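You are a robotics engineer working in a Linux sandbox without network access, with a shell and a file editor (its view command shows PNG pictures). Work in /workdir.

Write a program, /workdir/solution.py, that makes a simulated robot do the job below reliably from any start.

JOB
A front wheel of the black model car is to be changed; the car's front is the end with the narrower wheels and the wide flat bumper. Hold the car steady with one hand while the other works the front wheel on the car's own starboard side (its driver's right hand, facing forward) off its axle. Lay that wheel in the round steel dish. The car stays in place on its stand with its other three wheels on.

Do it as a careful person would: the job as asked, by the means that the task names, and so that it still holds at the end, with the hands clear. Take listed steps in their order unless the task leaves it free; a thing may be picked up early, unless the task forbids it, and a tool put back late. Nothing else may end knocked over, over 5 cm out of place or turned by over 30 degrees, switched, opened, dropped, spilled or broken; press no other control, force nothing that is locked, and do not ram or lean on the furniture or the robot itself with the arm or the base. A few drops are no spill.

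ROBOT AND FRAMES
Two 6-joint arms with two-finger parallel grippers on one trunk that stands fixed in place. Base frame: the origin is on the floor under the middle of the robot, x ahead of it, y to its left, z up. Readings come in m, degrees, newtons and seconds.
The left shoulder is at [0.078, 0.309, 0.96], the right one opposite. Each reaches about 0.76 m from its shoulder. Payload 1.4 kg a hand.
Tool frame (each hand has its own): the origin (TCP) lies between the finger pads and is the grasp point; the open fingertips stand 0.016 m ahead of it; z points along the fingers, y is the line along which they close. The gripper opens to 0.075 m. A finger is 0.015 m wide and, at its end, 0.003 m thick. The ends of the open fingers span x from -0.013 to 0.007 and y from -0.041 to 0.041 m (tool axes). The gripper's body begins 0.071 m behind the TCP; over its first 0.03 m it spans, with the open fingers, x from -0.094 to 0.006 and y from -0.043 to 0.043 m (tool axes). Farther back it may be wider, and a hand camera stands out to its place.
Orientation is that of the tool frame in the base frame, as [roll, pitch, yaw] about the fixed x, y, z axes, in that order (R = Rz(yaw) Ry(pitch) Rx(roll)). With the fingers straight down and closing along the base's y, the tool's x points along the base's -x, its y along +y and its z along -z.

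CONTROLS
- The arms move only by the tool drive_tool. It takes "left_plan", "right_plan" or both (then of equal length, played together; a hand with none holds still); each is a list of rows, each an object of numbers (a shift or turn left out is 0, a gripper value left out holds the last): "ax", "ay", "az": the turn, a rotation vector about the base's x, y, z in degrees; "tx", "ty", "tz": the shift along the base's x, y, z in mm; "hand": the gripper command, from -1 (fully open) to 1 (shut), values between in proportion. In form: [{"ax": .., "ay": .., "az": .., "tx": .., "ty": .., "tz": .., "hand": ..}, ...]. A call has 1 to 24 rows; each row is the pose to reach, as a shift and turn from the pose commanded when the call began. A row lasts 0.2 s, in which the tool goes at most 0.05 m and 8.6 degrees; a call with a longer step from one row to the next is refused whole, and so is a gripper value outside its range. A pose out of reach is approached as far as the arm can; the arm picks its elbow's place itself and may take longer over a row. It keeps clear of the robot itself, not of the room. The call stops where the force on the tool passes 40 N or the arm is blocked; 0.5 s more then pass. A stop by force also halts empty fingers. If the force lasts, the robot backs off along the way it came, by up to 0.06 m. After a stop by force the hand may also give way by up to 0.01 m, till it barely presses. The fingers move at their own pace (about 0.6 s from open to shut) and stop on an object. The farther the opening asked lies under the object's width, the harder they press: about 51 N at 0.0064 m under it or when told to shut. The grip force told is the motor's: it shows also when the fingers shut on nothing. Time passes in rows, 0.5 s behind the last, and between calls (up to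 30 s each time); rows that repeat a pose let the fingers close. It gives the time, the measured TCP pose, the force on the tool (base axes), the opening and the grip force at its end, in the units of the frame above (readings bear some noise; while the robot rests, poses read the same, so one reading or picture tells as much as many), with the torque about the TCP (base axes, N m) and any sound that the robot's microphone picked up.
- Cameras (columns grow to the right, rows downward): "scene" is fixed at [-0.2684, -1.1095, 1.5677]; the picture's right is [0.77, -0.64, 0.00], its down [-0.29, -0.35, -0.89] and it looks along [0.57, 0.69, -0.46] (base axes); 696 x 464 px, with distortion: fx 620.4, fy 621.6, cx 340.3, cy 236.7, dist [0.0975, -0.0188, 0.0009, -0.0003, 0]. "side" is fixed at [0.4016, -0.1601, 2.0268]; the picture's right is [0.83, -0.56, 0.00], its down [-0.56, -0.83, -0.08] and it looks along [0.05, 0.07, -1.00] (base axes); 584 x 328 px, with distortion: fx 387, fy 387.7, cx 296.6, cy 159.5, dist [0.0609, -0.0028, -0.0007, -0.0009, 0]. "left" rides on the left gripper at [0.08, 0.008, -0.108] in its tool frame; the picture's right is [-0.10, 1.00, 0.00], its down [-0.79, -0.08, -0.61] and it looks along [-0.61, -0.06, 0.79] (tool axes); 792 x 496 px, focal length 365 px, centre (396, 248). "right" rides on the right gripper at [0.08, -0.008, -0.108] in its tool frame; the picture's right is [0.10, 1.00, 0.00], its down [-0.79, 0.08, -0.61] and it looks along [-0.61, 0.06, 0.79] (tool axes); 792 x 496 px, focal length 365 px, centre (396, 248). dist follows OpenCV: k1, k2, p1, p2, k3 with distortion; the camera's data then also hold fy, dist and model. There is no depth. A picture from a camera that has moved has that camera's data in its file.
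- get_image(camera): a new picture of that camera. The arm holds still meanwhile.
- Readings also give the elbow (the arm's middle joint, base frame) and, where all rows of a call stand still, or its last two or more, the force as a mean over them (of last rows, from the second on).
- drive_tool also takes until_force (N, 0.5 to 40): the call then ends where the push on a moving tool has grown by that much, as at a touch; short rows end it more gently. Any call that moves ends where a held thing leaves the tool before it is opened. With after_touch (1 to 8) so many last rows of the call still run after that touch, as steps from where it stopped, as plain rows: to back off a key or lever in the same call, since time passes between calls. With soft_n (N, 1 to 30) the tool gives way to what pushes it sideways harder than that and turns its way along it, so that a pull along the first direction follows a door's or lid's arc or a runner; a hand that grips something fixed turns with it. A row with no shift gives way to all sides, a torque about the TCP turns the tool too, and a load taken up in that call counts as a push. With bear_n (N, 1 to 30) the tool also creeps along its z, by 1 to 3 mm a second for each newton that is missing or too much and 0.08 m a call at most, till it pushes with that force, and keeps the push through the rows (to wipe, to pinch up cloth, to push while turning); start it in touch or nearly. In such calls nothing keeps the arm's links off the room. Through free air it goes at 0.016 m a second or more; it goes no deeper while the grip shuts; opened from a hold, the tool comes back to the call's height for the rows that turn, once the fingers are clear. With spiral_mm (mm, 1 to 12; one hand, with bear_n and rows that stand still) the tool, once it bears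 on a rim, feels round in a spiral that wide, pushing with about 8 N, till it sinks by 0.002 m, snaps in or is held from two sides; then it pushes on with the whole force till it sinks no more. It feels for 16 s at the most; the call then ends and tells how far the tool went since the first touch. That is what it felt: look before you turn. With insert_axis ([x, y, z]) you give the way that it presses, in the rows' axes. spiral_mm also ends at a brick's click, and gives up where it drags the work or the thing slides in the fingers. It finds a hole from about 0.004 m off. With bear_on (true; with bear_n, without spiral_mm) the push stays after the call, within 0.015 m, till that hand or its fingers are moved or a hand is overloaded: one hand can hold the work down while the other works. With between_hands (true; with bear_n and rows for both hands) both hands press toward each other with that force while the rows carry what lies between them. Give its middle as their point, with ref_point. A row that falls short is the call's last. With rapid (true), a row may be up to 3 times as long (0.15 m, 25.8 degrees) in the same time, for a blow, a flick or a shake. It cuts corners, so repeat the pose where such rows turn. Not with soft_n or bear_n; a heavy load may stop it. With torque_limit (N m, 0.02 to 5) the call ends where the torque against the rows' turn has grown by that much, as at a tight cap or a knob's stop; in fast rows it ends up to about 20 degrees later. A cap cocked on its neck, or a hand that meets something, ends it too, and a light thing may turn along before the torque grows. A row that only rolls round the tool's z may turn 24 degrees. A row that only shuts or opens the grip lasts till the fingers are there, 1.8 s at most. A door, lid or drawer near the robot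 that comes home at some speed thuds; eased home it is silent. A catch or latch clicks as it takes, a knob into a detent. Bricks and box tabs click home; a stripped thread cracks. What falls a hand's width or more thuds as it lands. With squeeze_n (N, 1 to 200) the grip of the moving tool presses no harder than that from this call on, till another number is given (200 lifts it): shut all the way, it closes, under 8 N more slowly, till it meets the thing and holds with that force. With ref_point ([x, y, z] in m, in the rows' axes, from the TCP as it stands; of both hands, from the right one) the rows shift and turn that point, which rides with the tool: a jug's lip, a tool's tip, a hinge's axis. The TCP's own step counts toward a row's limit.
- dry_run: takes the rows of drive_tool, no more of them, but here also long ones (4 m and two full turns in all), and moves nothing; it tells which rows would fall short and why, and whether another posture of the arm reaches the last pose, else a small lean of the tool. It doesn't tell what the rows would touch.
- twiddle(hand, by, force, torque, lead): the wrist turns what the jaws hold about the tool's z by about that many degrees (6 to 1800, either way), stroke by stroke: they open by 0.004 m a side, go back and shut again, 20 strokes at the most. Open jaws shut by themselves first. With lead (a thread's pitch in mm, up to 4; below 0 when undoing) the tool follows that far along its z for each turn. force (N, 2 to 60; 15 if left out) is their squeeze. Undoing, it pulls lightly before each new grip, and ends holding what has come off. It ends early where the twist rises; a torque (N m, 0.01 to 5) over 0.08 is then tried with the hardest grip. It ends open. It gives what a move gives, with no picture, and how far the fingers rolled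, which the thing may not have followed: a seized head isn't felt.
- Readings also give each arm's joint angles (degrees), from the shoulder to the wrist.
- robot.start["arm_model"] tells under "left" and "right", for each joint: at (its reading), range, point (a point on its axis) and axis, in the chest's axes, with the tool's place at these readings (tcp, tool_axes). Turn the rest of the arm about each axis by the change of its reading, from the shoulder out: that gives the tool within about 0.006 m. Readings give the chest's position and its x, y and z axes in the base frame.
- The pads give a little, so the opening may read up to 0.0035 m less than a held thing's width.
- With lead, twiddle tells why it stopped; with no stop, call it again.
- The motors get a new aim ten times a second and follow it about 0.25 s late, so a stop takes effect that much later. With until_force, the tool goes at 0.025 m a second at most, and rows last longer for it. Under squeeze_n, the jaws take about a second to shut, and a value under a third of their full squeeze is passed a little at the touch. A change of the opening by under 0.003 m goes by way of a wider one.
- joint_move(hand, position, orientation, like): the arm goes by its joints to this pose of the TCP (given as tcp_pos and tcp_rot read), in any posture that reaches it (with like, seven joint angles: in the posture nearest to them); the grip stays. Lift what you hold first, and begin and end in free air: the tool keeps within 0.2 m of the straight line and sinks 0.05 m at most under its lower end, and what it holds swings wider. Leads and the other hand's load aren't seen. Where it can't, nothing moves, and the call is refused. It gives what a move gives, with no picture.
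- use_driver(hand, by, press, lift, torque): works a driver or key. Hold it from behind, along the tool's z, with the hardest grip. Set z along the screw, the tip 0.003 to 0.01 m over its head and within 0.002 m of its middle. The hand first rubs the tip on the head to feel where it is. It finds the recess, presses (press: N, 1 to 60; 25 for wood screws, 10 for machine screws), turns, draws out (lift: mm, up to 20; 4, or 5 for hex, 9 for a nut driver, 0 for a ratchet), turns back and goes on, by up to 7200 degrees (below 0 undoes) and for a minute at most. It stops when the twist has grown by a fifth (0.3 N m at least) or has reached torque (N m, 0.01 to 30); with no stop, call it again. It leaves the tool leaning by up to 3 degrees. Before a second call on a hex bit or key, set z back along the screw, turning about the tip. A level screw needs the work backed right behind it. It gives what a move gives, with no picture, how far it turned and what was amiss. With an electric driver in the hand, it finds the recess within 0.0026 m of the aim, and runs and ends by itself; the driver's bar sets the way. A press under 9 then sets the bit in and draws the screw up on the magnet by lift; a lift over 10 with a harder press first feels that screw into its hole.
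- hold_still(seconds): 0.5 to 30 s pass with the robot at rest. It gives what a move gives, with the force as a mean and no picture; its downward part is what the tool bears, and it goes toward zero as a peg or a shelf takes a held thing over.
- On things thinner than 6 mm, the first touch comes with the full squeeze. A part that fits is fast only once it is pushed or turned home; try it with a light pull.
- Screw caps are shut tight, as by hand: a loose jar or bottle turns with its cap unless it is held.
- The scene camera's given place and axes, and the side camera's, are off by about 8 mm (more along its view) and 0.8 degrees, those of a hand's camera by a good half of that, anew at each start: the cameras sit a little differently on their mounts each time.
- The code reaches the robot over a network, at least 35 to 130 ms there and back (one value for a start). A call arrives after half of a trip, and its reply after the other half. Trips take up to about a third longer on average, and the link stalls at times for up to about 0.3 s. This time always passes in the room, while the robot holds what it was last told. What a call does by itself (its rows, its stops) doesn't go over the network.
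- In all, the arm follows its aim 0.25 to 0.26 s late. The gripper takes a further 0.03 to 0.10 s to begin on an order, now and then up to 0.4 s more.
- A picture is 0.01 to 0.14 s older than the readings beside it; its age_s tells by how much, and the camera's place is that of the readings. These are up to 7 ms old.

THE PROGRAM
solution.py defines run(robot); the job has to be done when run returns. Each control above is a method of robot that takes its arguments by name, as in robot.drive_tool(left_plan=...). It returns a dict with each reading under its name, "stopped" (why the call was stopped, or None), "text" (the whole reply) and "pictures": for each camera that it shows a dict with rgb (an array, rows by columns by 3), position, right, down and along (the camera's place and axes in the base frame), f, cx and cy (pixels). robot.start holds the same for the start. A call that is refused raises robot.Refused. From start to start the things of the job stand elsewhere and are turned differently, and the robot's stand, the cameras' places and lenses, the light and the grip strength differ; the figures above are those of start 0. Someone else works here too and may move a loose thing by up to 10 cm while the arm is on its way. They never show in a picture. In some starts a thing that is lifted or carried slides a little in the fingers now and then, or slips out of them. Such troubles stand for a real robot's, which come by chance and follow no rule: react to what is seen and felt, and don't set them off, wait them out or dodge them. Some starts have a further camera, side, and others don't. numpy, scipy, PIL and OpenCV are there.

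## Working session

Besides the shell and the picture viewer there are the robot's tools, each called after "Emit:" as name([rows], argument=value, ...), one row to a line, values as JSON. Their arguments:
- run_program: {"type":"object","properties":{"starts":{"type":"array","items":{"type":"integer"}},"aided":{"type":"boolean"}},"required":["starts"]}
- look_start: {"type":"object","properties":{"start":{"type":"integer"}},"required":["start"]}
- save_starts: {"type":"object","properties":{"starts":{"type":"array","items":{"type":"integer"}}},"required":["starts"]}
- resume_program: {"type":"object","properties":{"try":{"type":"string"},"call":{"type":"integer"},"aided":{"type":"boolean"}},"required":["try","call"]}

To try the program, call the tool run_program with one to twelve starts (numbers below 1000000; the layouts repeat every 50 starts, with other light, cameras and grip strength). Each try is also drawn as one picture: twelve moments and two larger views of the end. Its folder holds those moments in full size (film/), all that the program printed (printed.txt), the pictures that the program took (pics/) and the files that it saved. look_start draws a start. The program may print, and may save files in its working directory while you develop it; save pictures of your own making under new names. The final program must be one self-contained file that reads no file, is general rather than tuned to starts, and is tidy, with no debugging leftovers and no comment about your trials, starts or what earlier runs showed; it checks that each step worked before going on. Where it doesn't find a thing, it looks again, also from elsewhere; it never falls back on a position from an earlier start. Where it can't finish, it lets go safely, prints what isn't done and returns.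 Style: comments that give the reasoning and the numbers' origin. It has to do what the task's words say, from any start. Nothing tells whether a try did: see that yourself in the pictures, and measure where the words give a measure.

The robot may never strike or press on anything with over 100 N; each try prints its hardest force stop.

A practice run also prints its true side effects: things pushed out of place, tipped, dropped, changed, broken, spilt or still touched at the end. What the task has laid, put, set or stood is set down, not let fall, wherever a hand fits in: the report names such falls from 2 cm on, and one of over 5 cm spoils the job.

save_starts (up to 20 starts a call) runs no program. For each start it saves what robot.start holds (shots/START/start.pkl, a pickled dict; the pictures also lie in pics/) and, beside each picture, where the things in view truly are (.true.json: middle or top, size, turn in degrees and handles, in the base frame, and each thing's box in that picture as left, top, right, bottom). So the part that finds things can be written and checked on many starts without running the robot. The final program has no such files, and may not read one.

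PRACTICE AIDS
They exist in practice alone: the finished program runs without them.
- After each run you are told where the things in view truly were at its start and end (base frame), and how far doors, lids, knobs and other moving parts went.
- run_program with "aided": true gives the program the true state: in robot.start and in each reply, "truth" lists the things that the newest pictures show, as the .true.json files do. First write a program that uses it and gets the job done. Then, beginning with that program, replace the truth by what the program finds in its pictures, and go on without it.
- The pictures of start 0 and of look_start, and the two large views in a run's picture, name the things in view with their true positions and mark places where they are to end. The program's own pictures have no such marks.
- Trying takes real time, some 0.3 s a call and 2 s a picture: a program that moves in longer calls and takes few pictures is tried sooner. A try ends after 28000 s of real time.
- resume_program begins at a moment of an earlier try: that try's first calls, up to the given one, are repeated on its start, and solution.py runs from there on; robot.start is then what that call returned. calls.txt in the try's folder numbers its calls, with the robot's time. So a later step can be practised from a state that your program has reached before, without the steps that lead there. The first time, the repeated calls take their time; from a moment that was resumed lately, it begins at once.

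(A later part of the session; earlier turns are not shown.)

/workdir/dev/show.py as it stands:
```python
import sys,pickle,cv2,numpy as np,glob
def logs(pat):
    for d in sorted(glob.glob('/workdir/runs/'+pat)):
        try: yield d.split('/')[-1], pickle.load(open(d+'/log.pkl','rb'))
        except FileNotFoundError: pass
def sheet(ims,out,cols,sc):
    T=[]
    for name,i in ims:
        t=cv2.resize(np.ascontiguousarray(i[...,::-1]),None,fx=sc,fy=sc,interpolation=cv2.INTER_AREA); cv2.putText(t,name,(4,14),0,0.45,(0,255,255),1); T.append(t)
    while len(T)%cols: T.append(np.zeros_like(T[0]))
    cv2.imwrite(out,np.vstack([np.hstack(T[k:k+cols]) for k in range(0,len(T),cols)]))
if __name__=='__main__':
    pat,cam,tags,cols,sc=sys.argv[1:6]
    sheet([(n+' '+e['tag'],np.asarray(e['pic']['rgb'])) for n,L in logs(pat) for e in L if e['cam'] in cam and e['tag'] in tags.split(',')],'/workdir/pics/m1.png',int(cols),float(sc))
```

```bash
cd /workdir && cat -n dev/main.py | sed -n 1,420p
```

```text
     1	"""Take the starboard front wheel off the model car and lay it in the steel dish.
     2	
     3	The left hand presses the car onto its stand while the right hand grips the tyre
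     4	across its diameter, pulls it off along the axle and lays it flat in the dish.
     5	
     6	The arms' readings are off by up to a few centimetres, differently in each posture,
     7	and the open jaws clear the tyre by only 3 mm a side. So each hand finds its target
     8	with its own camera, and again at every step as it closes in: camera and fingers
     9	share the error, which then cancels.
    10	
    11	Units are metres, degrees and newtons.
    12	"""
    13	import itertools
    14	from collections import namedtuple
    15	
    16	import cv2
    17	import numpy as np
    18	from scipy import ndimage
    19	from scipy.optimize import least_squares
    20	from scipy.spatial.transform import Rotation
    21	
    22	
    23	class Setback(Exception):
    24	    """A step did not work; the text says how."""
    25	
    26	
    27	# ------------------------------------------------------------------ geometry
    28	
    29	X, Y, UP = np.eye(3)
    30	ORIGIN = np.zeros(3)
    31	
    32	
    33	class Pose(namedtuple('Pose', 'pos rot score', defaults=[0.0])):
    34	    """Where a thing is; score tells how well its outline was seen there (0 to 1)."""
    35	
    36	    def at(self, points):
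    37	        """The thing's own points in the outer frame."""
    38	        return self.pos + np.asarray(points) @ self.rot.T
    39	
    40	    def carry(self, inner):
    41	        """A pose that is given in this frame, in the outer frame."""
    42	        return Pose(self.at(inner.pos), self.rot @ inner.rot)
    43	
    44	    def relate(self, outer):
    45	        """A pose that is given in the outer frame, in this frame."""
    46	        return Pose((outer.pos - self.pos) @ self.rot, self.rot.T @ outer.rot)
    47	
    48	
    49	def turn(vector):
    50	    return Rotation.from_rotvec(vector, degrees=True).as_matrix()
    51	
    52	
    53	def rotvec(rot):
    54	    return Rotation.from_matrix(rot).as_rotvec(degrees=True)
    55	
    56	
    57	def heading(vector):
    58	    return np.degrees(np.arctan2(vector[1], vector[0]))
    59	
    60	
    61	def pointing(pitch, yaw=0.0, roll=0.0):
    62	    """A tool raised from straight down by pitch, toward yaw, and rolled about its fingers."""
    63	    return turn(UP * yaw) @ turn(Y * (180 - pitch)) @ turn(UP * roll)
    64	
    65	
    66	def box(xs, ys, zs):
    67	    return np.array(list(itertools.product(xs, ys, zs)), float)
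    68	
    69	
    70	def rings(radius, *xs):
    71	    """Circles round the x axis; two of them span a cylinder."""
    72	    angles = np.linspace(0, 2 * np.pi, 48, endpoint=False)
    73	    return np.array([(x, radius * np.cos(a), radius * np.sin(a)) for x in xs for a in angles])
    74	
    75	
    76	# -------------------------------------------------------------------- models
    77	# A model is a list of convex parts: (corner points, tint, probes along the outline).
    78	# A tint weighs log red, green and blue such that the part exceeds its surroundings
    79	# by 1 or more. Only differences across an outline count, so exposure and colour cast
    80	# drop out. The sizes are the things' own, measured in pictures from several sides.
    81	
    82	BLACK = np.float32([-2, 0, 0])  # bench, floor and wall are all rich in red
    83	GREEN = np.float32([-2, 2, 0])
    84	ORANGE = np.float32([2, 0, -2])
    85	STEEL = np.float32([0, -3, 3])  # grey on a yellow bench
    86	
    87	# A front wheel, x along the axle and inboard. Off the ground, light shows through its spokes.
    88	WHEEL_RADIUS, WHEEL_HALF = 0.0345, 0.0175
    89	TYRE = rings(WHEEL_RADIUS, -WHEEL_HALF, WHEEL_HALF)
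    90	LOOSE_WHEEL = [(TYRE, BLACK, 90)]
    91	WHEEL = LOOSE_WHEEL + [(rings(0.023, -0.016), -BLACK, 60)]
    92	LYING = turn(Y * 90)
    93	STANDING = [turn(UP * yaw) for yaw in range(0, 180, 30)]
    94	
    95	# The car, from the middle of its starboard front wheel: x to port, y aft, z up.
    96	# The bumper and the narrow and wide wheels tell which end is which.
    97	STRAPS = np.array([[0.0295, 0.085, 0.019], [0.0295, 0.178, 0.019]])
    98	STRAP = np.vstack([box((-0.0245, 0.0245), (-0.008, 0.008), (0,)),
    99	                   box((-0.0325,), (-0.008, 0.008), (-0.014,))])
   100	SLEEVE = np.vstack([box((0.065,), (0.053, 0.059), (0.022, 0.032)),
   101	                    box((0.091,), (0.054, 0.060), (0.026, 0.036))])
   102	BUMPER = box((-0.0165, 0.2195), (-0.09, -0.054), (-0.015,))
   103	PORT_HOLLOW = rings(0.0257, 0.175) + [0, 0.008, 0.017]
   104	REAR_TYRE = rings(0.036, -0.032, 0.032) + [0.004, 0.291, 0.005]
   105	NOSE = [(PORT_HOLLOW, BLACK, 25), (STRAP + STRAPS[0], GREEN, 30), (SLEEVE, ORANGE, 30),
   106	        (TYRE, BLACK, 50)]
   107	CAR = NOSE + [(STRAP + STRAPS[1], GREEN, 30), (REAR_TYRE, BLACK, 50), (BUMPER, STEEL, 30)]
   108	# Where to hold: near the line of the pull, and clear of the switch and the leads. It is
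   109	# the middle of the 16 mm ledge along the top deck's near edge; farther in, fingertips skid.
   110	DECK = np.array([0.070, 0.029, 0.017])
   111	
   112	# The dish, from the middle of its rim.
   113	DISH_RADIUS, DISH_DEPTH, DISH_HEIGHT = 0.073, 0.0285, 0.042
   114	DISH = [(rings(DISH_RADIUS, 0)[:, ::-1], STEEL, 80)]
   115	
   116	# The hand, in the tool frame; the finger is given from its pad outward.
   117	TIP = UP * 0.016
   118	FINGER = np.array([(0.004, -0.001, 0.018), (0.004, 0.003, 0.018),
   119	                   (0.004, 0.025, -0.06), (-0.09, -0.001, -0.06)])
   120	PALM = box((-0.09, 0.004), (-0.06, 0.06), (-0.061, -0.09))
   121	
   122	
   123	def underside(rot):
   124	    """From the middle of a wheel that is turned so, down to its lowest point."""
   125	    upright = abs(rot[2, 0])
   126	    return WHEEL_HALF * upright + WHEEL_RADIUS * np.sqrt(max(0, 1 - upright ** 2))
   127	
   128	
   129	# -------------------------------------------------------------------- vision
   130	
   131	def sample(image, pixels):
   132	    return cv2.remap(image, pixels.astype(np.float32), None, cv2.INTER_LINEAR,
   133	                     borderMode=cv2.BORDER_REPLICATE)
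   134	
   135	
   136	class View:
   137	    """A hand camera's picture, in which models are found by their outlines."""
   138	
   139	    def __init__(self, picture, mount):
   140	        axes = np.array([picture['right'], picture['down'], picture['along']], float).T
   141	        self.axes = Rotation.from_matrix(axes).as_matrix()
   142	        self.pos = np.array(picture['position']) + self.axes @ mount
   143	        self.focal, self.centre = picture['f'], np.array([picture['cx'], picture['cy']])
   144	        # The blur and the added 8 keep the grain in black parts from counting as contrast.
   145	        self.log = np.log(cv2.GaussianBlur(np.float32(picture['rgb']), (0, 0), 0.8) + 8)
   146	        self.clear = np.zeros(self.log.shape[:2], np.float32)
   147	        self.clear[2:-2, 2:-2] = 1
   148	
   149	    def project(self, points):
   150	        local = (points - self.pos) @ self.axes
   151	        return local[..., :2] / np.maximum(local[..., 2:], 0.01) * self.focal + self.centre
   152	
   153	    def ray(self, pixel):
   154	        return self.axes @ np.r_[(pixel - self.centre) / self.focal, 1]
   155	
   156	    def hide(self, points):
   157	        """Ignore what lies behind this solid."""
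   158	        cv2.fillConvexPoly(self.clear, cv2.convexHull(np.int32(self.project(points))), 0)
   159	
   160	    def darkness(self, point):
   161	        return cv2.getRectSubPix(self.log @ BLACK, (15, 15), self.project(point)).mean()
   162	
   163	    def outline(self, corners, pose, count):
   164	        """Evenly spaced points on a part's outline, and their outward normals in the picture."""
   165	        pixels = self.project(pose.at(corners))
   166	        hull = cv2.convexHull(np.float32(pixels), returnPoints=False)[:, 0]
   167	        after = np.roll(hull, -1)
   168	        sides = pixels[after] - pixels[hull]
   169	        lengths = np.linalg.norm(sides, axis=1) + 1e-9
   170	        ends = np.cumsum(lengths)
   171	        marks = (np.arange(count) + 0.5) * ends[-1] / count
   172	        i = np.searchsorted(ends, marks)
   173	        rest = ((ends[i] - marks) / lengths[i])[:, None]
   174	        points = corners[hull[i]] * rest + corners[after[i]] * (1 - rest)
   175	        return points, sides[i, ::-1] * [1, -1] / lengths[i, None]
   176	
   177	    def match(self, model, pose, moves, gap):
   178	        """For each move (shift, turn) of the pose: the mean contrast between gap pixels
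   179	        inside and outside the model's outlines, and the share of them that is in view."""
   180	        pivot = np.mean([corners.mean(0) for corners, _, _ in model], axis=0)
   181	        turns = (turn(moves[:, 3:]) @ pose.rot).transpose(0, 2, 1)
   182	        contrast, seen = [], []
   183	        for corners, tint, count in model:
   184	            points, normals = self.outline(corners, pose, count)
   185	            pixels = self.project(pose.at(pivot) + moves[:, None, :3] + (points - pivot) @ turns)
   186	            image = cv2.GaussianBlur(self.log @ tint, (0, 0), gap / 2.5)
   187	            step = sample(image, pixels - gap * normals) - sample(image, pixels + gap * normals)
   188	            seen.append(sample(self.clear, pixels))
   189	            contrast.append(np.tanh(step) * seen[-1])
   190	        return np.hstack(contrast).mean(1), np.hstack(seen).mean(1)
   191	
   192	    def refine(self, model, pose, shift, angle):
   193	        """Fit a model that is within about shift and angle of the pose. Each round draws
   194	        poses round the best of the last, and looks at a narrower band along the outline."""
   195	        random = np.random.default_rng(0)
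   196	        pivot = np.mean([corners.mean(0) for corners, _, _ in model], axis=0)
   197	        spread = np.r_[np.broadcast_to(shift, 3), np.broadcast_to(angle, 3)]
   198	        widest = 0.6 * np.max(shift) * self.focal / np.linalg.norm(pose.at(pivot) - self.pos)
   199	        scatter, drift = np.eye(6), np.zeros(6)
   200	        for gap in np.geomspace(max(widest, 2), 1.5, 12):
   201	            draws = random.multivariate_normal(np.zeros(6), scatter, 500)
   202	            contrast, _ = self.match(model, pose, draws * spread, gap)
   203	            # A slight pull toward the guess settles what the picture leaves open.
   204	            best = draws[np.argsort(0.01 * ((draws + drift) ** 2).sum(1) - contrast)[:40]]
   205	            scatter = 0.25 * scatter + 0.75 * best.T @ best / len(best)
   206	            drift += best.mean(0)
   207	            move = best.mean(0) * spread
   208	            rot = turn(move[3:]) @ pose.rot
   209	            pose = Pose(pose.at(pivot) + move[:3] - rot @ pivot, rot)
   210	        contrast, seen = self.match(model, pose, np.zeros((1, 6)), 2.5)
   211	        # Up to half of the outline may be hidden without lowering the score.
   212	        return pose._replace(score=contrast[0] / max(seen[0], 0.5))
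   213	
   214	    def search(self, model, pose, span, angle):
   215	        """Find a model anywhere within span of the pose: refine the likeliest few places."""
   216	        count = 20000
   217	        span = np.broadcast_to(span, 3)
   218	        moves = np.zeros((count, 6))
   219	        moves[:, :3] = np.random.default_rng(0).uniform(-span, span, (count, 3))
   220	        pitch = max(0.005, np.cbrt(np.prod(2 * span) / count))
   221	        gap = 0.6 * pitch * self.focal / np.linalg.norm(pose.pos - self.pos)
   222	        contrast, _ = self.match(model, pose, moves, gap)
   223	        fits = []
   224	        for _ in range(3):
   225	            shift = moves[contrast.argmax(), :3]
   226	            fits.append(self.refine(model, Pose(pose.pos + shift, pose.rot), pitch, angle))
   227	            contrast[np.linalg.norm(moves[:, :3] - shift, axis=1) < 3 * pitch] = -1
   228	        return likeliest(fits)
   229	
   230	    def travelled(self, earlier, point, direction):
   231	        """How far what was at the point in an earlier view has moved along a direction."""
   232	        size = np.array([121, 81])
   233	        patch = cv2.getRectSubPix(earlier.log, size, earlier.project(point))
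   234	        corner = cv2.minMaxLoc(cv2.matchTemplate(self.log, patch, cv2.TM_CCOEFF_NORMED))[3]
   235	        per_metre = (self.project(point + direction * 0.01) - self.project(point)) / 0.01
   236	        return (corner + size // 2 - self.project(point)) @ per_metre / (per_metre @ per_metre)
   237	
   238	
   239	def likeliest(fits):
   240	    return max(fits, key=lambda fit: fit.score, default=Pose(ORIGIN, np.eye(3)))
   241	
   242	
   243	def spot_car(view):
   244	    """Take each pair of green patches for the battery straps, and fit the whole car to it."""
   245	    green = ndimage.binary_opening(view.log @ GREEN > 0.8, iterations=2)
   246	    labels, _ = ndimage.label(ndimage.binary_closing(green, iterations=3))
   247	    largest = np.argsort(-np.bincount(labels.ravel())[1:])[:4] + 1
   248	    rays = [view.ray(np.argwhere(labels == label).mean(0)[::-1]) for label in largest]
   249	    rays = [ray / -ray[2] for ray in rays if ray[2] < 0]
   250	    fits = []
   251	    for front, rear in itertools.permutations(rays, 2):
   252	        # Both straps lie at one height, so their known spacing gives the distance.
   253	        drop = np.linalg.norm(STRAPS[1] - STRAPS[0]) / np.linalg.norm(rear - front)
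   254	        if 0.12 < drop < 0.5:
   255	            rot = turn(UP * (heading(rear - front) - 90))
   256	            guess = Pose(view.pos + front * drop - rot @ STRAPS[0], rot)
   257	            fits.append(view.refine(CAR, view.refine(CAR, guess, 0.015, (3, 3, 6)), 0.006, 3))
   258	    return likeliest(fits)
   259	
   260	
   261	def spot_wheel(view, ground, span, rot=LYING):
   262	    """The likeliest wheel that rests on a level surface, within span of this point."""
   263	    return view.search(LOOSE_WHEEL, Pose(ground + UP * underside(rot), rot), span, (3, 3, 10))
   264	
   265	
   266	# ---------------------------------------------------------------------- arms
   267	
   268	# N m per radian, from how far each joint gives under a push. The wrist is the soft part.
   269	STIFFNESS = np.array([80.0, 80.0, 80.0, 10.0, 10.0, 10.0])
   270	OPEN, SHUT = -1, 1
   271	
   272	
   273	def ramp(change, step):
   274	    """Split a move (shift, turn) into rows; 6 degrees a row keeps under the limit of 8.6."""
   275	    rows = max(1, np.linalg.norm(change[:3]) / step, np.linalg.norm(change[3:]) / 6)
   276	    return np.linspace(0, 1, int(np.ceil(rows)) + 1)[1:, None] * change
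   277	
   278	
   279	def difference(start, end):
   280	    return np.r_[end.pos - start.pos, rotvec(end.rot @ start.rot.T)]
   281	
   282	
   283	class Arm:
   284	    """One arm with its gripper and camera. Both arms share the newest readings."""
   285	
   286	    def __init__(self, robot, side, readings):
   287	        self.robot, self.side, self.readings = robot, side, readings
   288	        model = robot.start['arm_model'][side]
   289	        chest = Pose(np.array(robot.start['chest position']), np.eye(3))
   290	        self.live = [i for i, axis in enumerate(model['axis']) if np.any(axis)]
   291	        axes = np.array(model['axis'], float)[self.live]
   292	        self.axes = axes / np.linalg.norm(axes, axis=1)[:, None]
   293	        self.pivots = chest.at(model['point'])[self.live]
   294	        self.zero = np.array(model['at'])[self.live]
   295	        tool_axes = Rotation.from_matrix(np.transpose(model['tool_axes'])).as_matrix()
   296	        self.zero_tool = chest.carry(Pose(model['tcp'], tool_axes))
   297	        # The command runs ahead of the soft joints, so plans leave room before the
   298	        # joints' stops, and more before the straight elbow, where the readings go astray.
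   299	        self.low, self.high = np.array(model['range'], float)[self.live].T + [[6], [-6]]
   300	        self.low[2] = 40
   301	        self.mount = ORIGIN  # the camera's offset from its given place, in its own axes
   302	        self.held = None     # the wheel's pose in the tool frame while it is gripped
   303	        self.lean = np.zeros(6)  # how far the command lies beyond what the hand presses on
   304	        self.way_out = []    # tool poses that lead back into free air, the nearest last
   305	        self.heard = ''      # the sounds during the last move
   306	
   307	    @property
   308	    def tool(self):
   309	        rot = Rotation.from_euler('xyz', self.readings[self.side + '_tcp_rot'], degrees=True)
   310	        return Pose(np.array(self.readings[self.side + '_tcp_pos']), rot.as_matrix())
   311	
   312	    @property
   313	    def joints(self):
   314	        return np.array(self.readings[self.side + '_joint angles'])[self.live]
   315	
   316	    @property
   317	    def width(self):
   318	        return self.readings[self.side + '_width']
   319	
   320	    def bearing(self, point):
   321	        return heading(point - self.pivots[0])
   322	
   323	    def tool_at(self, joints):
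   324	        link = Pose(ORIGIN, np.eye(3))
   325	        for pivot, rot in zip(self.pivots, turn(self.axes * (joints - self.zero)[:, None])):
   326	            link = link.carry(Pose(pivot - rot @ pivot, rot))
   327	        return link.carry(self.zero_tool)
   328	
   329	    def posture(self, target, rot, point, start, weights=1.0):
   330	        """Joints that put a point of the tool on the target, as near to rot as reach allows."""
   331	        def miss(joints):
   332	            tool = self.tool_at(joints)
   333	            return np.r_[(tool.at(point) - target) * 5000, rotvec(tool.rot @ rot.T) * weights]
   334	        start = np.clip(start, self.low + 1, self.high - 1)
   335	        return least_squares(miss, start, bounds=(self.low, self.high)).x
   336	
   337	    def reachable(self, target, rot, point=ORIGIN, weights=1.0):
   338	        return self.tool_at(self.posture(target, rot, point, self.joints, weights)).rot
   339	
   340	    def drive(self, changes, **hand):
   341	        """Play rows of (shift, turn), each counted from the present command."""
   342	        rows = [dict(zip(('tx', 'ty', 'tz', 'ax', 'ay', 'az'),
   343	                         np.r_[change[:3] * 1000, change[3:]].tolist()), **hand)
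   344	                for change in changes]
   345	        try:
   346	            reply = self.robot.drive_tool(**{self.side + '_plan': rows})
   347	        except self.robot.Refused as why:
   348	            raise Setback(f'a move of the {self.side} arm was refused: {why}') from why
   349	        self.readings.update(reply)
   350	        self.heard = str(reply.get('heard', ''))
   351	        if reply['stopped']:
   352	            self.lean = np.zeros(6)  # a stop puts the command back on the tool
   353	            raise Setback(f'the {self.side} arm was stopped: {reply["stopped"]}')
   354	
   355	    def travel(self, target, rot, point=ORIGIN, step=0.03):
   356	        """Take a point of the tool straight to the target, through reachable poses only."""
   357	        tool, joints = self.tool, self.joints
   358	        here = Pose(tool.at(point), tool.rot)
   359	        path = ramp(difference(here, Pose(target, self.reachable(target, rot, point))), step)
   360	        rows = []
   361	        for change in path[:24]:
   362	            joints = self.posture(here.pos + change[:3], turn(change[3:]) @ here.rot, point, joints)
   363	            rows.append(difference(tool, self.tool_at(joints)))
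   364	        self.drive(rows)
   365	        if len(path) > 24:
   366	            self.travel(target, rot, point, step)
   367	
   368	    def nudge(self, shift):
   369	        self.drive(ramp(np.r_[shift, ORIGIN], 0.01))
   370	
   371	    def settle(self, target, rot, tolerance):
   372	        """Travel slowly, then work off what friction has left, short of overshooting."""
   373	        self.travel(target, rot, step=0.012)
   374	        for _ in range(4):
   375	            if np.linalg.norm(target - self.tool.pos) < tolerance:
   376	                break
   377	            self.nudge(0.7 * (target - self.tool.pos))
   378	
   379	    def grip(self, command):
   380	        self.drive(np.zeros((3, 6)), hand=command)
   381	
   382	    def press(self, force):
   383	        """Have the fingertips, which rest on something, push with this force: command
   384	        each joint ahead by what it gives under the load. From 0.1 rad (5.7 degrees) on
   385	        the arm may count as blocked, so the force is cut down to stay below that."""
   386	        joints = self.joints
   387	        levers = np.array([self.tool_at(joints + d).at(TIP) - self.tool_at(joints - d).at(TIP)
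   388	                           for d in np.eye(6) / 2]) / np.radians(1)
   389	        give = np.degrees(levers @ force / STIFFNESS)
   390	        give /= max(1, np.abs(give).max() / 5.6)
   391	        before, self.lean = self.lean, difference(self.tool_at(joints), self.tool_at(joints + give))
   392	        self.drive(ramp(self.lean - before, 0.012))
   393	
   394	    def back_out(self):
   395	        if self.lean.any():
   396	            self.press(ORIGIN)
   397	        while self.way_out:
   398	            pose = self.way_out.pop()
   399	            self.travel(pose.pos, pose.rot, step=0.02)
   400	
   401	    def look(self):
   402	        """A new picture, without what the hand covers."""
   403	        view = View(self.robot.get_image(camera=self.side)['pictures'][self.side], self.mount)
   404	        finger = FINGER + Y * self.width / 2
   405	        for solid in (finger, finger * [1, -1, 1], PALM):
   406	            view.hide(self.tool.at(solid))
   407	        return view
   408	
   409	    def stand_by(self, y, yaw, pitch=27):
   410	        """Go to a place high before the bench; at this pitch the camera overlooks it."""
   411	        self.travel(np.array([0.33, y, 1.11]), pointing(pitch, yaw))
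   412	
   413	
   414	# ------------------------------------------------------------- looking round
   415	
   416	# Scores from which a fit is believed; true fits score about half as much again.
   417	CAR_SEEN, WHEEL_SEEN, WHEEL_IN_HAND, LOOSE_WHEEL_SEEN, DISH_SEEN = 0.32, 0.38, 0.5, 0.55, 0.58
   418	
   419	# Places (y, yaw) to look from, in turn: the left arm's for the car, the right's for the dish.
   420	CAR_LOOKOUTS = [(0.16, -12), (0.26, -30), (0.22, 10)]
```

```bash
cd /workdir && cat -n dev/main.py | sed -n 420,800p
```

```text
   420	CAR_LOOKOUTS = [(0.16, -12), (0.26, -30), (0.22, 10)]
   421	DISH_LOOKOUTS = [(-0.40, -5), (-0.20, 5), (-0.46, -25), (-0.30, -30)]
   422	
   423	
   424	def calibrate(arm, y):
   425	    """Find where the camera sits on its mount, from the open fingertips against the wall."""
   426	    arm.grip(OPEN)
   427	    for pitch in (62, 72, 54):
   428	        arm.stand_by(y, 0, pitch)
   429	        view = arm.look()
   430	        grey = np.exp(view.log).mean(2)
   431	        across, misses = [], []
   432	        for tip in arm.tool.at(box((0.003,), (-0.0385, 0.0385), (0.016,))):
   433	            corner = np.int32(view.project(tip)) - 50
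   434	            patch = grey[corner[1]:corner[1] + 110, corner[0]:corner[0] + 100]
   435	            labels, _ = ndimage.label(patch < 0.5 * np.percentile(patch, 75))
   436	            # The finger comes up from below, and is the darkest thing there.
   437	            rows, columns = np.nonzero(labels == labels[60:].flat[patch[60:].argmin()])
   438	            ray = view.ray(corner + [columns[rows <= rows.min() + 3].mean(), rows.min()])
   439	            across.append(np.eye(3) - np.outer(ray, ray) / (ray @ ray))
   440	            misses.append(across[-1] @ (tip - view.pos))
   441	        across, misses = np.vstack(across), np.concatenate(misses)
   442	        offset = np.linalg.lstsq(across, misses, rcond=None)[0]
   443	        # One shift of the camera puts both rays through their tips only if both are right.
   444	        if np.linalg.norm(across @ offset - misses) < 0.002 and np.linalg.norm(offset) < 0.035:
   445	            arm.mount = arm.mount + offset @ view.axes
   446	            return
   447	    raise Setback(f'the {arm.side} camera cannot make out its fingertips')
   448	
   449	
   450	def believed(fit, least, name):
   451	    if fit.score < least:
   452	        raise Setback(f'{name} is not to be seen')
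   453	    return fit
   454	
   455	
   456	def find_car(arm):
   457	    fits = []
   458	    for lookout in CAR_LOOKOUTS:
   459	        arm.stand_by(*lookout)
   460	        fits.append(spot_car(arm.look()))
   461	        if fits[-1].score > 0.43:  # more than a car fitted back to front can score
   462	            break
   463	    return believed(likeliest(fits), CAR_SEEN, 'the car')
   464	
   465	
   466	def find_dish(arm, height):
   467	    """Search the bench for a rim at about this height. Returns the dish and the picture."""
   468	    for y, yaw in DISH_LOOKOUTS:
   469	        arm.stand_by(y, yaw)
   470	        view = arm.look()
   471	        ahead = np.r_[arm.tool.pos[:2], height] + turn(UP * yaw) @ X * 0.27
   472	        dish = view.search(DISH, Pose(ahead, np.eye(3)), (0.22, 0.28, 0.045), (2, 2, 0))
   473	        if dish.score > DISH_SEEN:
   474	            return dish, view
   475	    raise Setback('the dish is not to be seen')
   476	
   477	
   478	# ------------------------------------------------------- taking the wheel off
   479	
   480	def face_wheel(arm, wheel):
   481	    """Bring the open hand before the wheel. Returns the wheel and the hand's orientation."""
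   482	    axle = wheel.rot @ X
   483	    # Nearly along the axle, and twisted about it so that the hand's body leans away
   484	    # from the other hand.
   485	    rot = turn(axle * 24) @ pointing(76, heading(axle))
   486	    # The gap of 6 cm to the fingertips covers the error of a look from afar.
   487	    before = wheel.pos - axle * 0.092
   488	    for place in (before + UP * 0.13, before):
   489	        arm.travel(place, rot)
   490	        arm.way_out.append(Pose(place, rot))
   491	    found = believed(arm.look().search(WHEEL, wheel, 0.05, 2), WHEEL_SEEN, 'the wheel')
   492	    arm.way_out[-1] = Pose(found.pos - axle * 0.07, rot)
   493	    arm.settle(found.pos - axle * 0.06, rot, 0.003)
   494	    found = arm.look().refine(WHEEL, wheel._replace(pos=found.pos), 0.005, 2)
   495	    return wheel._replace(pos=believed(found, WHEEL_SEEN, 'the wheel').pos), rot
   496	
   497	
   498	def touch_deck(arm, car):
   499	    """Rest the shut fingertips on the front deck. Returns the car as this hand sees it."""
   500	    # The pitch keeps the wide fingers off the shock tower, and grows where reach demands.
   501	    # With less roll the camera would meet the battery, with more the body the other hand.
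   502	    rot = pointing(32, arm.bearing(car.at(DECK)), 38)
   503	    rot = arm.reachable(car.at(DECK) + UP * 0.02, rot, TIP)
   504	    arm.grip(SHUT)
   505	    for back, above, span in ((0.09, 0.04, 0.04), (0.025, 0.025, 0.015)):
   506	        arm.travel(car.at(DECK) - rot @ UP * back + UP * above, rot, TIP)
   507	        arm.way_out.append(Pose(arm.tool.pos + UP * 0.02, rot))
   508	        car = believed(arm.look().search(NOSE, car, span, 3), CAR_SEEN, 'the car')
   509	    arm.travel(car.at(DECK) + UP * 0.015, rot, TIP, 0.01)
   510	    arm.travel(car.at(DECK) - UP * 0.003, rot, TIP, 0.005)
   511	    press_deck(arm, car, -UP * 5)
   512	    return car
   513	
   514	
   515	def press_deck(arm, car, force):
   516	    """Push, and make sure that it is the deck that bears the fingertips: the command lies
   517	    several centimetres deep, so beside the deck they would sink, and on a fitting stay high."""
   518	    arm.press(force)
   519	    miss = (arm.tool.at(TIP) - car.at(DECK)) @ car.rot
   520	    if np.any(np.abs(miss) > (0.03, 0.02, 0.014)):
   521	        raise Setback('the left hand does not rest on the deck')
   522	
   523	
   524	def grip_wheel(arm, model, wheel, rot, approach):
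   525	    """Slide the jaws over the tyre by sight and shut them. Returns the wheel in the hand."""
   526	    first_seen = wheel.pos
   527	    # At 40 mm from the wheel's middle the fingertips are just short of the tyre. At 11 mm
   528	    # they overlap it by 22 mm: a firm hold, but too little to wedge between open jaws.
   529	    for back in (0.04, 0.025, 0.011):
   530	        for _ in range(3):
   531	            arm.settle(wheel.pos - approach * back, rot, 0.0015)
   532	            found = believed(arm.look().refine(model, wheel, 0.004, 2), WHEEL_SEEN, 'the wheel')
   533	            wheel = wheel._replace(pos=found.pos)
   534	            if (wheel.pos - first_seen) @ approach > 0.012:
   535	                raise Setback('a finger pushes the wheel ahead of it')
   536	            miss = np.abs((wheel.pos - approach * back - arm.tool.pos) @ rot)
   537	            if np.all(miss < (0.005, 0.0018, 0.004)):
   538	                break
   539	        if np.any(miss > (0.009, 0.004, 0.008)):
   540	            raise Setback('the jaws cannot be lined up with the wheel')
   541	    arm.grip(SHUT)
   542	    if not grips_tyre(arm):
   543	        raise Setback('the jaws did not close on the tyre')
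   544	    return arm.tool.relate(wheel)
   545	
   546	
   547	def grips_tyre(arm):
   548	    return abs(arm.width - 2 * WHEEL_RADIUS) < 0.0045
   549	
   550	
   551	def pull_wheel(right, left, car, axle):
   552	    """Pull in small steps, of about 7 N each, till the wheel pops out of its seat."""
   553	    start, before = right.tool, left.look()
   554	    for _ in range(7):
   555	        right.nudge(-axle * 0.005)
   556	        if 'pop' in right.heard:
   557	            return
   558	        if (start.pos - right.tool.pos) @ axle > 0.015:
   559	            # Without the sound, the wheel is off only if the car stayed behind.
   560	            if left.look().travelled(before, car.at(SLEEVE.mean(0)), -axle) < 0.004:
   561	                return
   562	            break
   563	    right.settle(start.pos, start.rot, 0.003)  # puts the car back if it came along
   564	    raise Setback('the wheel did not come off its axle')
   565	
   566	
   567	def take_wheel_off(left, right, car):
   568	    """Leaves the wheel in the right hand, just off the axle, and the left hand on the car."""
   569	    right.stand_by(car.pos[1] - 0.06, 25, 33)
   570	    seen = believed(right.look().search(CAR, car, 0.06, 3), CAR_SEEN, 'the car')
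   571	    # The car stands level; the mean of two cameras' headings is better than either.
   572	    level = turn(UP * heading((car.rot + seen.rot) @ X))
   573	    axle = level @ X
   574	    if axle @ X < 0.7:
   575	        raise Setback("the car's starboard side is turned away from the robot")
   576	    wheel, rot = face_wheel(right, Pose(seen.pos, level))
   577	    car = touch_deck(left, car)
   578	    held = grip_wheel(right, WHEEL, wheel, rot, axle)
   579	    # The firm push comes last, as the robot would keep the right hand away from a command
   580	    # that lies so deep. It slants against the pull, which also spares the soft wrist, but
   581	    # by no more than the stand's friction holds once the wheel is off.
   582	    press_deck(left, car, level @ [8, -3, -15])
   583	    # The axle reaches through the wheel's whole width; then up, over the bumper.
   584	    clear = right.tool.pos - axle * 0.047 + UP * 0.003
   585	    pull_wheel(right, left, car, axle)
   586	    right.held = held
   587	    right.way_out = [Pose(clear + UP * 0.05, rot), Pose(clear, rot)]
   588	    right.travel(clear, right.tool.rot, step=0.01)
   589	    right.way_out.pop()
   590	
   591	
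   592	# ------------------------------------------------------ laying it in the dish
   593	
   594	def look_past_wheel(arm):
   595	    """A picture with the held wheel hidden. Follows the wheel if it has slid in the jaws."""
   596	    if not grips_tyre(arm):
   597	        raise Setback('the wheel slipped out of the jaws')
   598	    view = arm.look()
   599	    wheel = view.refine(WHEEL, arm.tool.carry(arm.held), 0.004, 6)
   600	    if wheel.score > WHEEL_IN_HAND:
   601	        arm.held = arm.tool.relate(wheel)
   602	    view.hide(arm.tool.carry(arm.held).at(TYRE * 1.05))
   603	    return view
   604	
   605	
   606	def bring_over(arm, spot, clearance, step=0.03):
   607	    """Hold the wheel as flat as reach allows, with its lowest point so far over the spot."""
   608	    axis = arm.held.rot @ X
   609	    if axis[2] < 0.7:  # taken standing, from above: a level hand would not fit into the dish
   610	        axis = UP
   611	    flat = Rotation.align_vectors([UP], [axis])[0].as_matrix()
   612	    # The hand's slant to the axle adds to the reach when its body leans toward the robot.
   613	    roll = -100 if axis[0] < 0 else 0
   614	    wish = pointing(0, arm.bearing(spot), roll) @ flat
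   615	    rot = arm.reachable(spot + UP * (clearance + 0.025), wish, arm.held.pos, (1, 1, 0.15))
   616	    lying = rot @ arm.held.rot
   617	    # A slanting wheel tips forward from its low edge when it is let go; allow for that.
   618	    tipping = lying @ X * [1, 1, 0] * WHEEL_HALF
   619	    arm.travel(spot - tipping + UP * (clearance + underside(lying)), rot, arm.held.pos, step)
   620	
   621	
   622	def follow_dish(arm, dish):
   623	    """Carry the wheel over the dish, which someone may have moved. Returns the dish."""
   624	    lookouts = [ORIGIN, Y * 0.1, -Y * 0.08, -X * 0.08]
   625	    # A long move overshoots a little, so it is aimed short of the end of the arm's reach.
   626	    bring_over(arm, dish.pos - turn(UP * arm.bearing(dish.pos)) @ X * 0.015, 0.035)
   627	    for _ in range(8):
   628	        guess = Pose(dish.pos, np.eye(3))
   629	        found = look_past_wheel(arm).search(DISH, guess, (0.14, 0.14, 0.035), (2, 2, 0))
   630	        if found.score > DISH_SEEN:
   631	            dish = found
   632	            if np.linalg.norm((arm.tool.at(arm.held.pos) - dish.pos)[:2]) < 0.04:
   633	                return dish
   634	            bring_over(arm, dish.pos, 0.03)
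   635	        elif lookouts:
   636	            bring_over(arm, dish.pos + lookouts.pop(0), 0.1)
   637	    raise Setback('the dish is not to be seen')
   638	
   639	
   640	def set_down(arm, floor):
   641	    """Lower the wheel till it rests at about this height, let go and draw the hand off."""
   642	    start = arm.tool.pos[2]
   643	    for step in range(1, 16):
   644	        before = arm.tool.pos[2]
   645	        arm.nudge(-UP * 0.005)
   646	        wheel = arm.tool.carry(arm.held)
   647	        height = wheel.pos[2] - underside(wheel.rot) - floor
   648	        lag = step * 0.005 - (start - arm.tool.pos[2])
   649	        halted = before - arm.tool.pos[2] < 0.0013
   650	        # Friction alone lets the hand trail by up to 15 mm; beyond that it is borne.
   651	        if (halted and height < 0.006) or height < -0.005 or lag > 0.017:
   652	            break
   653	    held, arm.held = arm.held, None
   654	    # The lag is added, so that the hand truly rises and does not drag the wheel sideways.
   655	    away = arm.tool.pos - arm.tool.rot @ UP * 0.04 + UP * (0.015 + max(lag, 0))
   656	    arm.way_out = [Pose(away + UP * 0.04 - X * 0.03, arm.tool.rot)]
   657	    arm.grip(OPEN)
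   658	    arm.travel(away, arm.tool.rot, step=0.01)
   659	    if arm.look().refine(WHEEL, arm.tool.carry(held), 0.003, 10).score > WHEEL_IN_HAND:
   660	        arm.held = held
   661	        arm.grip(SHUT)
   662	        raise Setback('the wheel stuck between the open jaws')
   663	
   664	
   665	def lay_in_dish(arm, dish):
   666	    dish = follow_dish(arm, dish)
   667	    # First to just over the rim, then to just over the floor.
   668	    for clearance in (DISH_DEPTH + 0.012, 0.015):
   669	        bring_over(arm, dish.pos - UP * DISH_DEPTH, clearance, 0.01)
   670	        arm.way_out = [Pose(arm.tool.pos + UP * 0.05, arm.tool.rot)]
   671	        found = look_past_wheel(arm).search(DISH, dish, 0.02, (2, 2, 0))
   672	        dish = believed(found, DISH_SEEN, 'the dish')
   673	    bring_over(arm, dish.pos - UP * DISH_DEPTH, 0.006, 0.006)
   674	    set_down(arm, dish.pos[2] - DISH_DEPTH)
   675	
   676	
   677	# ---------------------------------------------------- fetching a fallen wheel
   678	
   679	def find_fallen_wheel(arm, bench, earlier):
   680	    """Search the bench, at this height, for a wheel that the earlier view does not show:
   681	    spare tyres and other black things lie there too. From afar, a standing wheel looks
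   682	    like a lying one."""
   683	    for y, yaw in DISH_LOOKOUTS:
   684	        arm.stand_by(y, yaw)
   685	        view = arm.look()
   686	        ahead = np.r_[arm.tool.pos[:2], bench] + turn(UP * yaw) @ X * 0.25
   687	        for _ in range(3):
   688	            wheel = spot_wheel(view, ahead, (0.2, 0.25, 0.015))
   689	            is_new = view.darkness(wheel.pos) - earlier.darkness(wheel.pos) > 1.5
   690	            if is_new and wheel.score > LOOSE_WHEEL_SEEN:
   691	                return wheel
   692	            view.hide(wheel.at(TYRE * 1.3))
   693	    return None
   694	
   695	
   696	def pick_up(arm, wheel, bench):
   697	    """Take a loose wheel from above, with the jaws across a diameter."""
   698	    for height in (0.16, 0.09):
   699	        reach = arm.reachable(wheel.pos + UP * 0.04, pointing(15, arm.bearing(wheel.pos)))
   700	        across = np.cross(reach @ UP, wheel.rot @ X)
   701	        across *= np.copysign(1 / np.linalg.norm(across), across @ reach @ Y)
   702	        rot = np.column_stack([np.cross(across, reach @ UP), across, reach @ UP])
   703	        arm.travel(wheel.pos + UP * height, rot)
   704	        view, ground = arm.look(), np.r_[wheel.pos[:2], bench]
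   705	        fits = [spot_wheel(view, ground, (0.05, 0.05, 0.015), way) for way in [LYING] + STANDING]
   706	        wheel = believed(likeliest(fits), LOOSE_WHEEL_SEEN, 'the fallen wheel')
   707	    arm.way_out = [Pose(wheel.pos + UP * 0.08, rot)]
   708	    arm.held = grip_wheel(arm, LOOSE_WHEEL, wheel, rot, -UP)
   709	
   710	
   711	# ------------------------------------------------------------------- the job
   712	
   713	ATTEMPTS = 5
   714	
   715	
   716	class Job:
   717	    """What has been found and done so far, so that a new attempt goes on from there."""
   718	
   719	    def __init__(self, robot):
   720	        readings = dict(robot.start)
   721	        self.left, self.right = Arm(robot, 'left', readings), Arm(robot, 'right', readings)
   722	        self.dish = None
   723	        self.first_view = None  # the bench before the wheel came off
   724	        self.wheel_off = False
   725	
   726	    def attempt(self):
   727	        """Returns only when the wheel is seen in the dish, with both hands clear."""
   728	        self.withdraw()
   729	        if self.right.held is None:
   730	            if self.wheel_off and self.wheel_in_dish():
   731	                return
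   732	            self.fetch_wheel()
   733	            self.withdraw()
   734	        lay_in_dish(self.right, self.dish)
   735	        self.withdraw()
   736	        if not self.wheel_in_dish():
   737	            raise Setback('the wheel is not in the dish')
   738	
   739	    def fetch_wheel(self):
   740	        left, right = self.left, self.right
   741	        if self.wheel_off:
   742	            bench = self.dish.pos[2] - DISH_HEIGHT
   743	            fallen = find_fallen_wheel(right, bench, self.first_view)
   744	            if fallen is not None:
   745	                pick_up(right, fallen, bench)
   746	                return
   747	        # A wheel that slipped out early may still hang on its axle.
   748	        calibrate(left, 0.2)
   749	        calibrate(right, -0.2)
   750	        car = find_car(left)
   751	        if not self.wheel_off:
   752	            # The rim is about as high as the axle.
   753	            self.dish, self.first_view = find_dish(right, car.pos[2])
   754	        take_wheel_off(left, right, car)
   755	        self.wheel_off = True
   756	
   757	    def wheel_in_dish(self):
   758	        self.dish, view = find_dish(self.right, self.dish.pos[2])
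   759	        wheel = spot_wheel(view, self.dish.pos - UP * DISH_DEPTH, (0.03, 0.03, 0.008))
   760	        off_centre = np.linalg.norm((wheel.pos - self.dish.pos)[:2])
   761	        return wheel.score > LOOSE_WHEEL_SEEN and off_centre < DISH_RADIUS - WHEEL_RADIUS + 0.005
   762	
   763	    def withdraw(self):
   764	        """Take both hands back into free air; the right one keeps a wheel that is off."""
   765	        left, right = self.left, self.right
   766	        if right.held is None or not grips_tyre(right):
   767	            right.held = None
   768	            right.grip(OPEN)
   769	            right.back_out()
   770	        if left.way_out:
   771	            left.back_out()
   772	            left.stand_by(*CAR_LOOKOUTS[0])
   773	        right.back_out()
   774	
   775	    def give_up(self):
   776	        """Put a held wheel down where the dish was last seen: if the dish has gone from
   777	        there, it has left the bench free."""
   778	        self.withdraw()
   779	        if self.right.held is not None:
   780	            bring_over(self.right, self.dish.pos, 0.02)
   781	            set_down(self.right, self.dish.pos[2] - DISH_HEIGHT)
   782	            self.withdraw()
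   783	
   784	
   785	def run(robot):
   786	    job = Job(robot)
   787	    for _ in range(ATTEMPTS):
   788	        try:
   789	            job.attempt()
   790	            print('The starboard front wheel is off the car and lies in the dish.')
   791	            return
   792	        except Setback as why:
   793	            print(f'Setback: {why}.')
   794	    try:
   795	        job.give_up()
   796	    except Setback as why:
   797	        print(f'Not done: the hands are not clear, as {why}.')
   798	    print('Not done: the wheel is ' + ('not in the dish.' if job.wheel_off else 'still on the car.'))
```

```bash
cd /workdir && cat dev/harness.py dev/drop.py dev/ed.py dev/see.py; ls runs | tail -20
```

```text
# ---- development harness
import pickle, sys, traceback
_run = run
LOG, NOTES = [], []
_NAMES = {id(v): k for k, v in dict(WHEEL=WHEEL, LOOSE_WHEEL=LOOSE_WHEEL, CAR=CAR, NOSE=NOSE, DISH=DISH).items()}
def _caller():
    f = sys._getframe(2); names = []
    while f and f.f_code.co_name != 'run': names.append(f.f_code.co_name); f = f.f_back
    return '/'.join(n for n in names[::-1] if n not in ('drive', 'look', '_wrapped', '<listcomp>', '<lambda>', 'attempt', 'fetch_wheel', 'take_wheel_off'))
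def _meddle(s, kw, who): return kw
class _Robot:
    def __init__(s, r): s.r, s.start, s.Refused, s.last, s.T = r, r.start, r.Refused, r.start, {}
    def drive_tool(s, **kw):
        kw = _meddle(s, kw, _caller())
        r = s.last = s.r.drive_tool(**kw); side = list(kw)[0].split('_')[0]; who = _caller()
        short = [r[k] for k in r if 'reach' in k]; row = kw[side + '_plan'][-1]
        NOTES.append('%.1f %s %s d%s -> %s F%s w%.4f q%s %s' % (r['t'], side[0], who, [round(row[k]) for k in ('tx', 'ty', 'tz')], r[side + '_tcp_pos'], r[side + '_contact_force'], r[side + '_width'], [round(x) for x in r[side + '_joint angles']], r.get('heard', '')))
        if short or r['stopped'] or r.get('heard', 'pop') != 'pop': print('!!', r['t'], side, who, str(short)[:130], r['stopped'], r.get('heard')); NOTES.append('!! %s %s' % (short, r['stopped']))
        return r
    def get_image(s, camera):
        r = s.r.get_image(camera=camera); pic = dict(r['pictures'][camera])
        pic['png'] = cv2.imencode('.jpg', np.asarray(pic.pop('rgb')), [cv2.IMWRITE_JPEG_QUALITY, 97, cv2.IMWRITE_JPEG_SAMPLING_FACTOR, cv2.IMWRITE_JPEG_SAMPLING_FACTOR_444])[1]
        LOG.append(dict(tag=_caller(), cam=camera, pic=pic, fits=[], state={k: v for k, v in s.last.items() if k not in ('pictures', 'text', 'truth', 'arm_model')}, truth=r.get('truth')))
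        return r
_depth = [0]
def _spy(name):
    inner = getattr(View, name)
    def _wrapped(self, model, pose, *a):
        _depth[0] += 1; out = inner(self, model, pose, *a); _depth[0] -= 1
        if not _depth[0]:
            LOG[-1]['mount'] = (self.pos - LOG[-1]['pic']['position']) @ self.axes
            LOG[-1]['fits'].append((_NAMES.get(id(model)), tuple(pose), tuple(out), name, a))
            NOTES.append('    #%d %s %s %s %.2f d%s r%s' % (len(LOG) - 1, LOG[-1]['tag'], _NAMES.get(id(model)), out.pos.round(4), out.score, ((out.pos - pose.pos) * 1000).round(), rotvec(out.rot).round(1)))
        return out
    setattr(View, name, _wrapped)
_spy('refine'); _spy('search')
def run(robot):
    np.set_printoptions(precision=4, suppress=True)
    try: _run(_Robot(robot))
    finally:
        pickle.dump(LOG, open('log.pkl', 'wb')); open('notes.txt', 'w').write('\n'.join(NOTES) + '\n')

def _meddle(s, kw, who):
    if 'follow_dish/bring_over' in who and not hasattr(s, 'dropped'):
        s.dropped = [0.5, 0.62, 0.74][int(abs(s.start['left_tcp_pos'][0]) * 1e4) % 3]
        rows = kw['right_plan']; k = int(len(rows) * s.dropped); print('drop at', k, 'of', len(rows))
        rows = rows[:k] + [dict(rows[k - 1], hand=-1)] * 4 + [dict(rows[k - 1], hand=1)] * 4
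        return dict(right_plan=rows)
    return kw
class Ed:
    def __init__(s,p='/workdir/dev/main.py'): s.p=p; s.s=open(p).read()
    def rep(s,a,b):
        assert s.s.count(a)==1,(s.s.count(a),a); s.s=s.s.replace(a,b)
    def between(s,a,b,new):
        i=s.s.index(a); j=s.s.index(b,i) if b else len(s.s); s.s=s.s[:i]+new+s.s[j:]
    def save(s): open(s.p,'w').write(s.s)
import sys,pickle,glob; sys.path.insert(0,'/workdir/dev')
import main as M
from main import *
from show import sheet
def load(pat):
    for d in sorted(glob.glob('/workdir/runs/'+pat)):
        try: yield d.split('/')[-1],pickle.load(open(d+'/log.pkl','rb'))
        except FileNotFoundError: pass
def tool(e):
    s,c=e['state'],e['cam']; return Pose(np.array(s[c+'_tcp_pos']),Rotation.from_euler('xyz',s[c+'_tcp_rot'],degrees=True).as_matrix())
def view(e):
    v=View(dict(e['pic'],rgb=cv2.imdecode(e['pic']['png'],1)),e.get('mount',ORIGIN)); v.rgb=cv2.imdecode(e['pic']['png'],1)
    if e['cam'] in ('left','right'):
        f=FINGER+Y*e['state'][e['cam']+'_width']/2
        for s in (f,f*[1,-1,1],PALM): v.hide(tool(e).at(s))
    return v
def truth(e,name):
    return [t for t in e['truth'] or [] if t['name']==name]
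def draw(v,fits):
    im=(255*(v.rgb/255.)**0.7).astype(np.uint8)
    for name,pose,col in fits:
        for c,_,n in getattr(M,name):
            for u in v.project(pose.at(v.outline(c,pose,max(n,40))[0])):
                if np.abs(u).max()<2000: cv2.circle(im,tuple((u*16).astype(int).tolist()),18,col,-1,cv2.LINE_AA,4)
    return im
if __name__=='__main__':
    ims=[]
    for a in sys.argv[3:]:
        pat,which=a.split(':')
        for n,L in load(pat):
            for i,e in enumerate(L):
                if str(i) in which.split(',') or any(w in e['tag'] for w in which.split(',') if not w.isdigit()):
                    ims.append(('%s #%d %s'%(n,i,' '.join('%.2f'%f[2][2] for f in e['fits'][-3:])),draw(view(e),[(f[0],Pose(*f[2]),(0,255,255)) for f in e['fits'] if f[0]])[:400,100:700]))
    sheet(ims,'/workdir/pics/m1.png',int(sys.argv[1]),float(sys.argv[2]))
024_start191
025_start191
026_start191
027_start191
028_start191
029_start191
030_start191
031_start191
032_start191
033_start191
034_start125
034_start241
034_start54
034_start56
034_start65
034_start72
035_start55
035_start58
035_start67
035_start69
```

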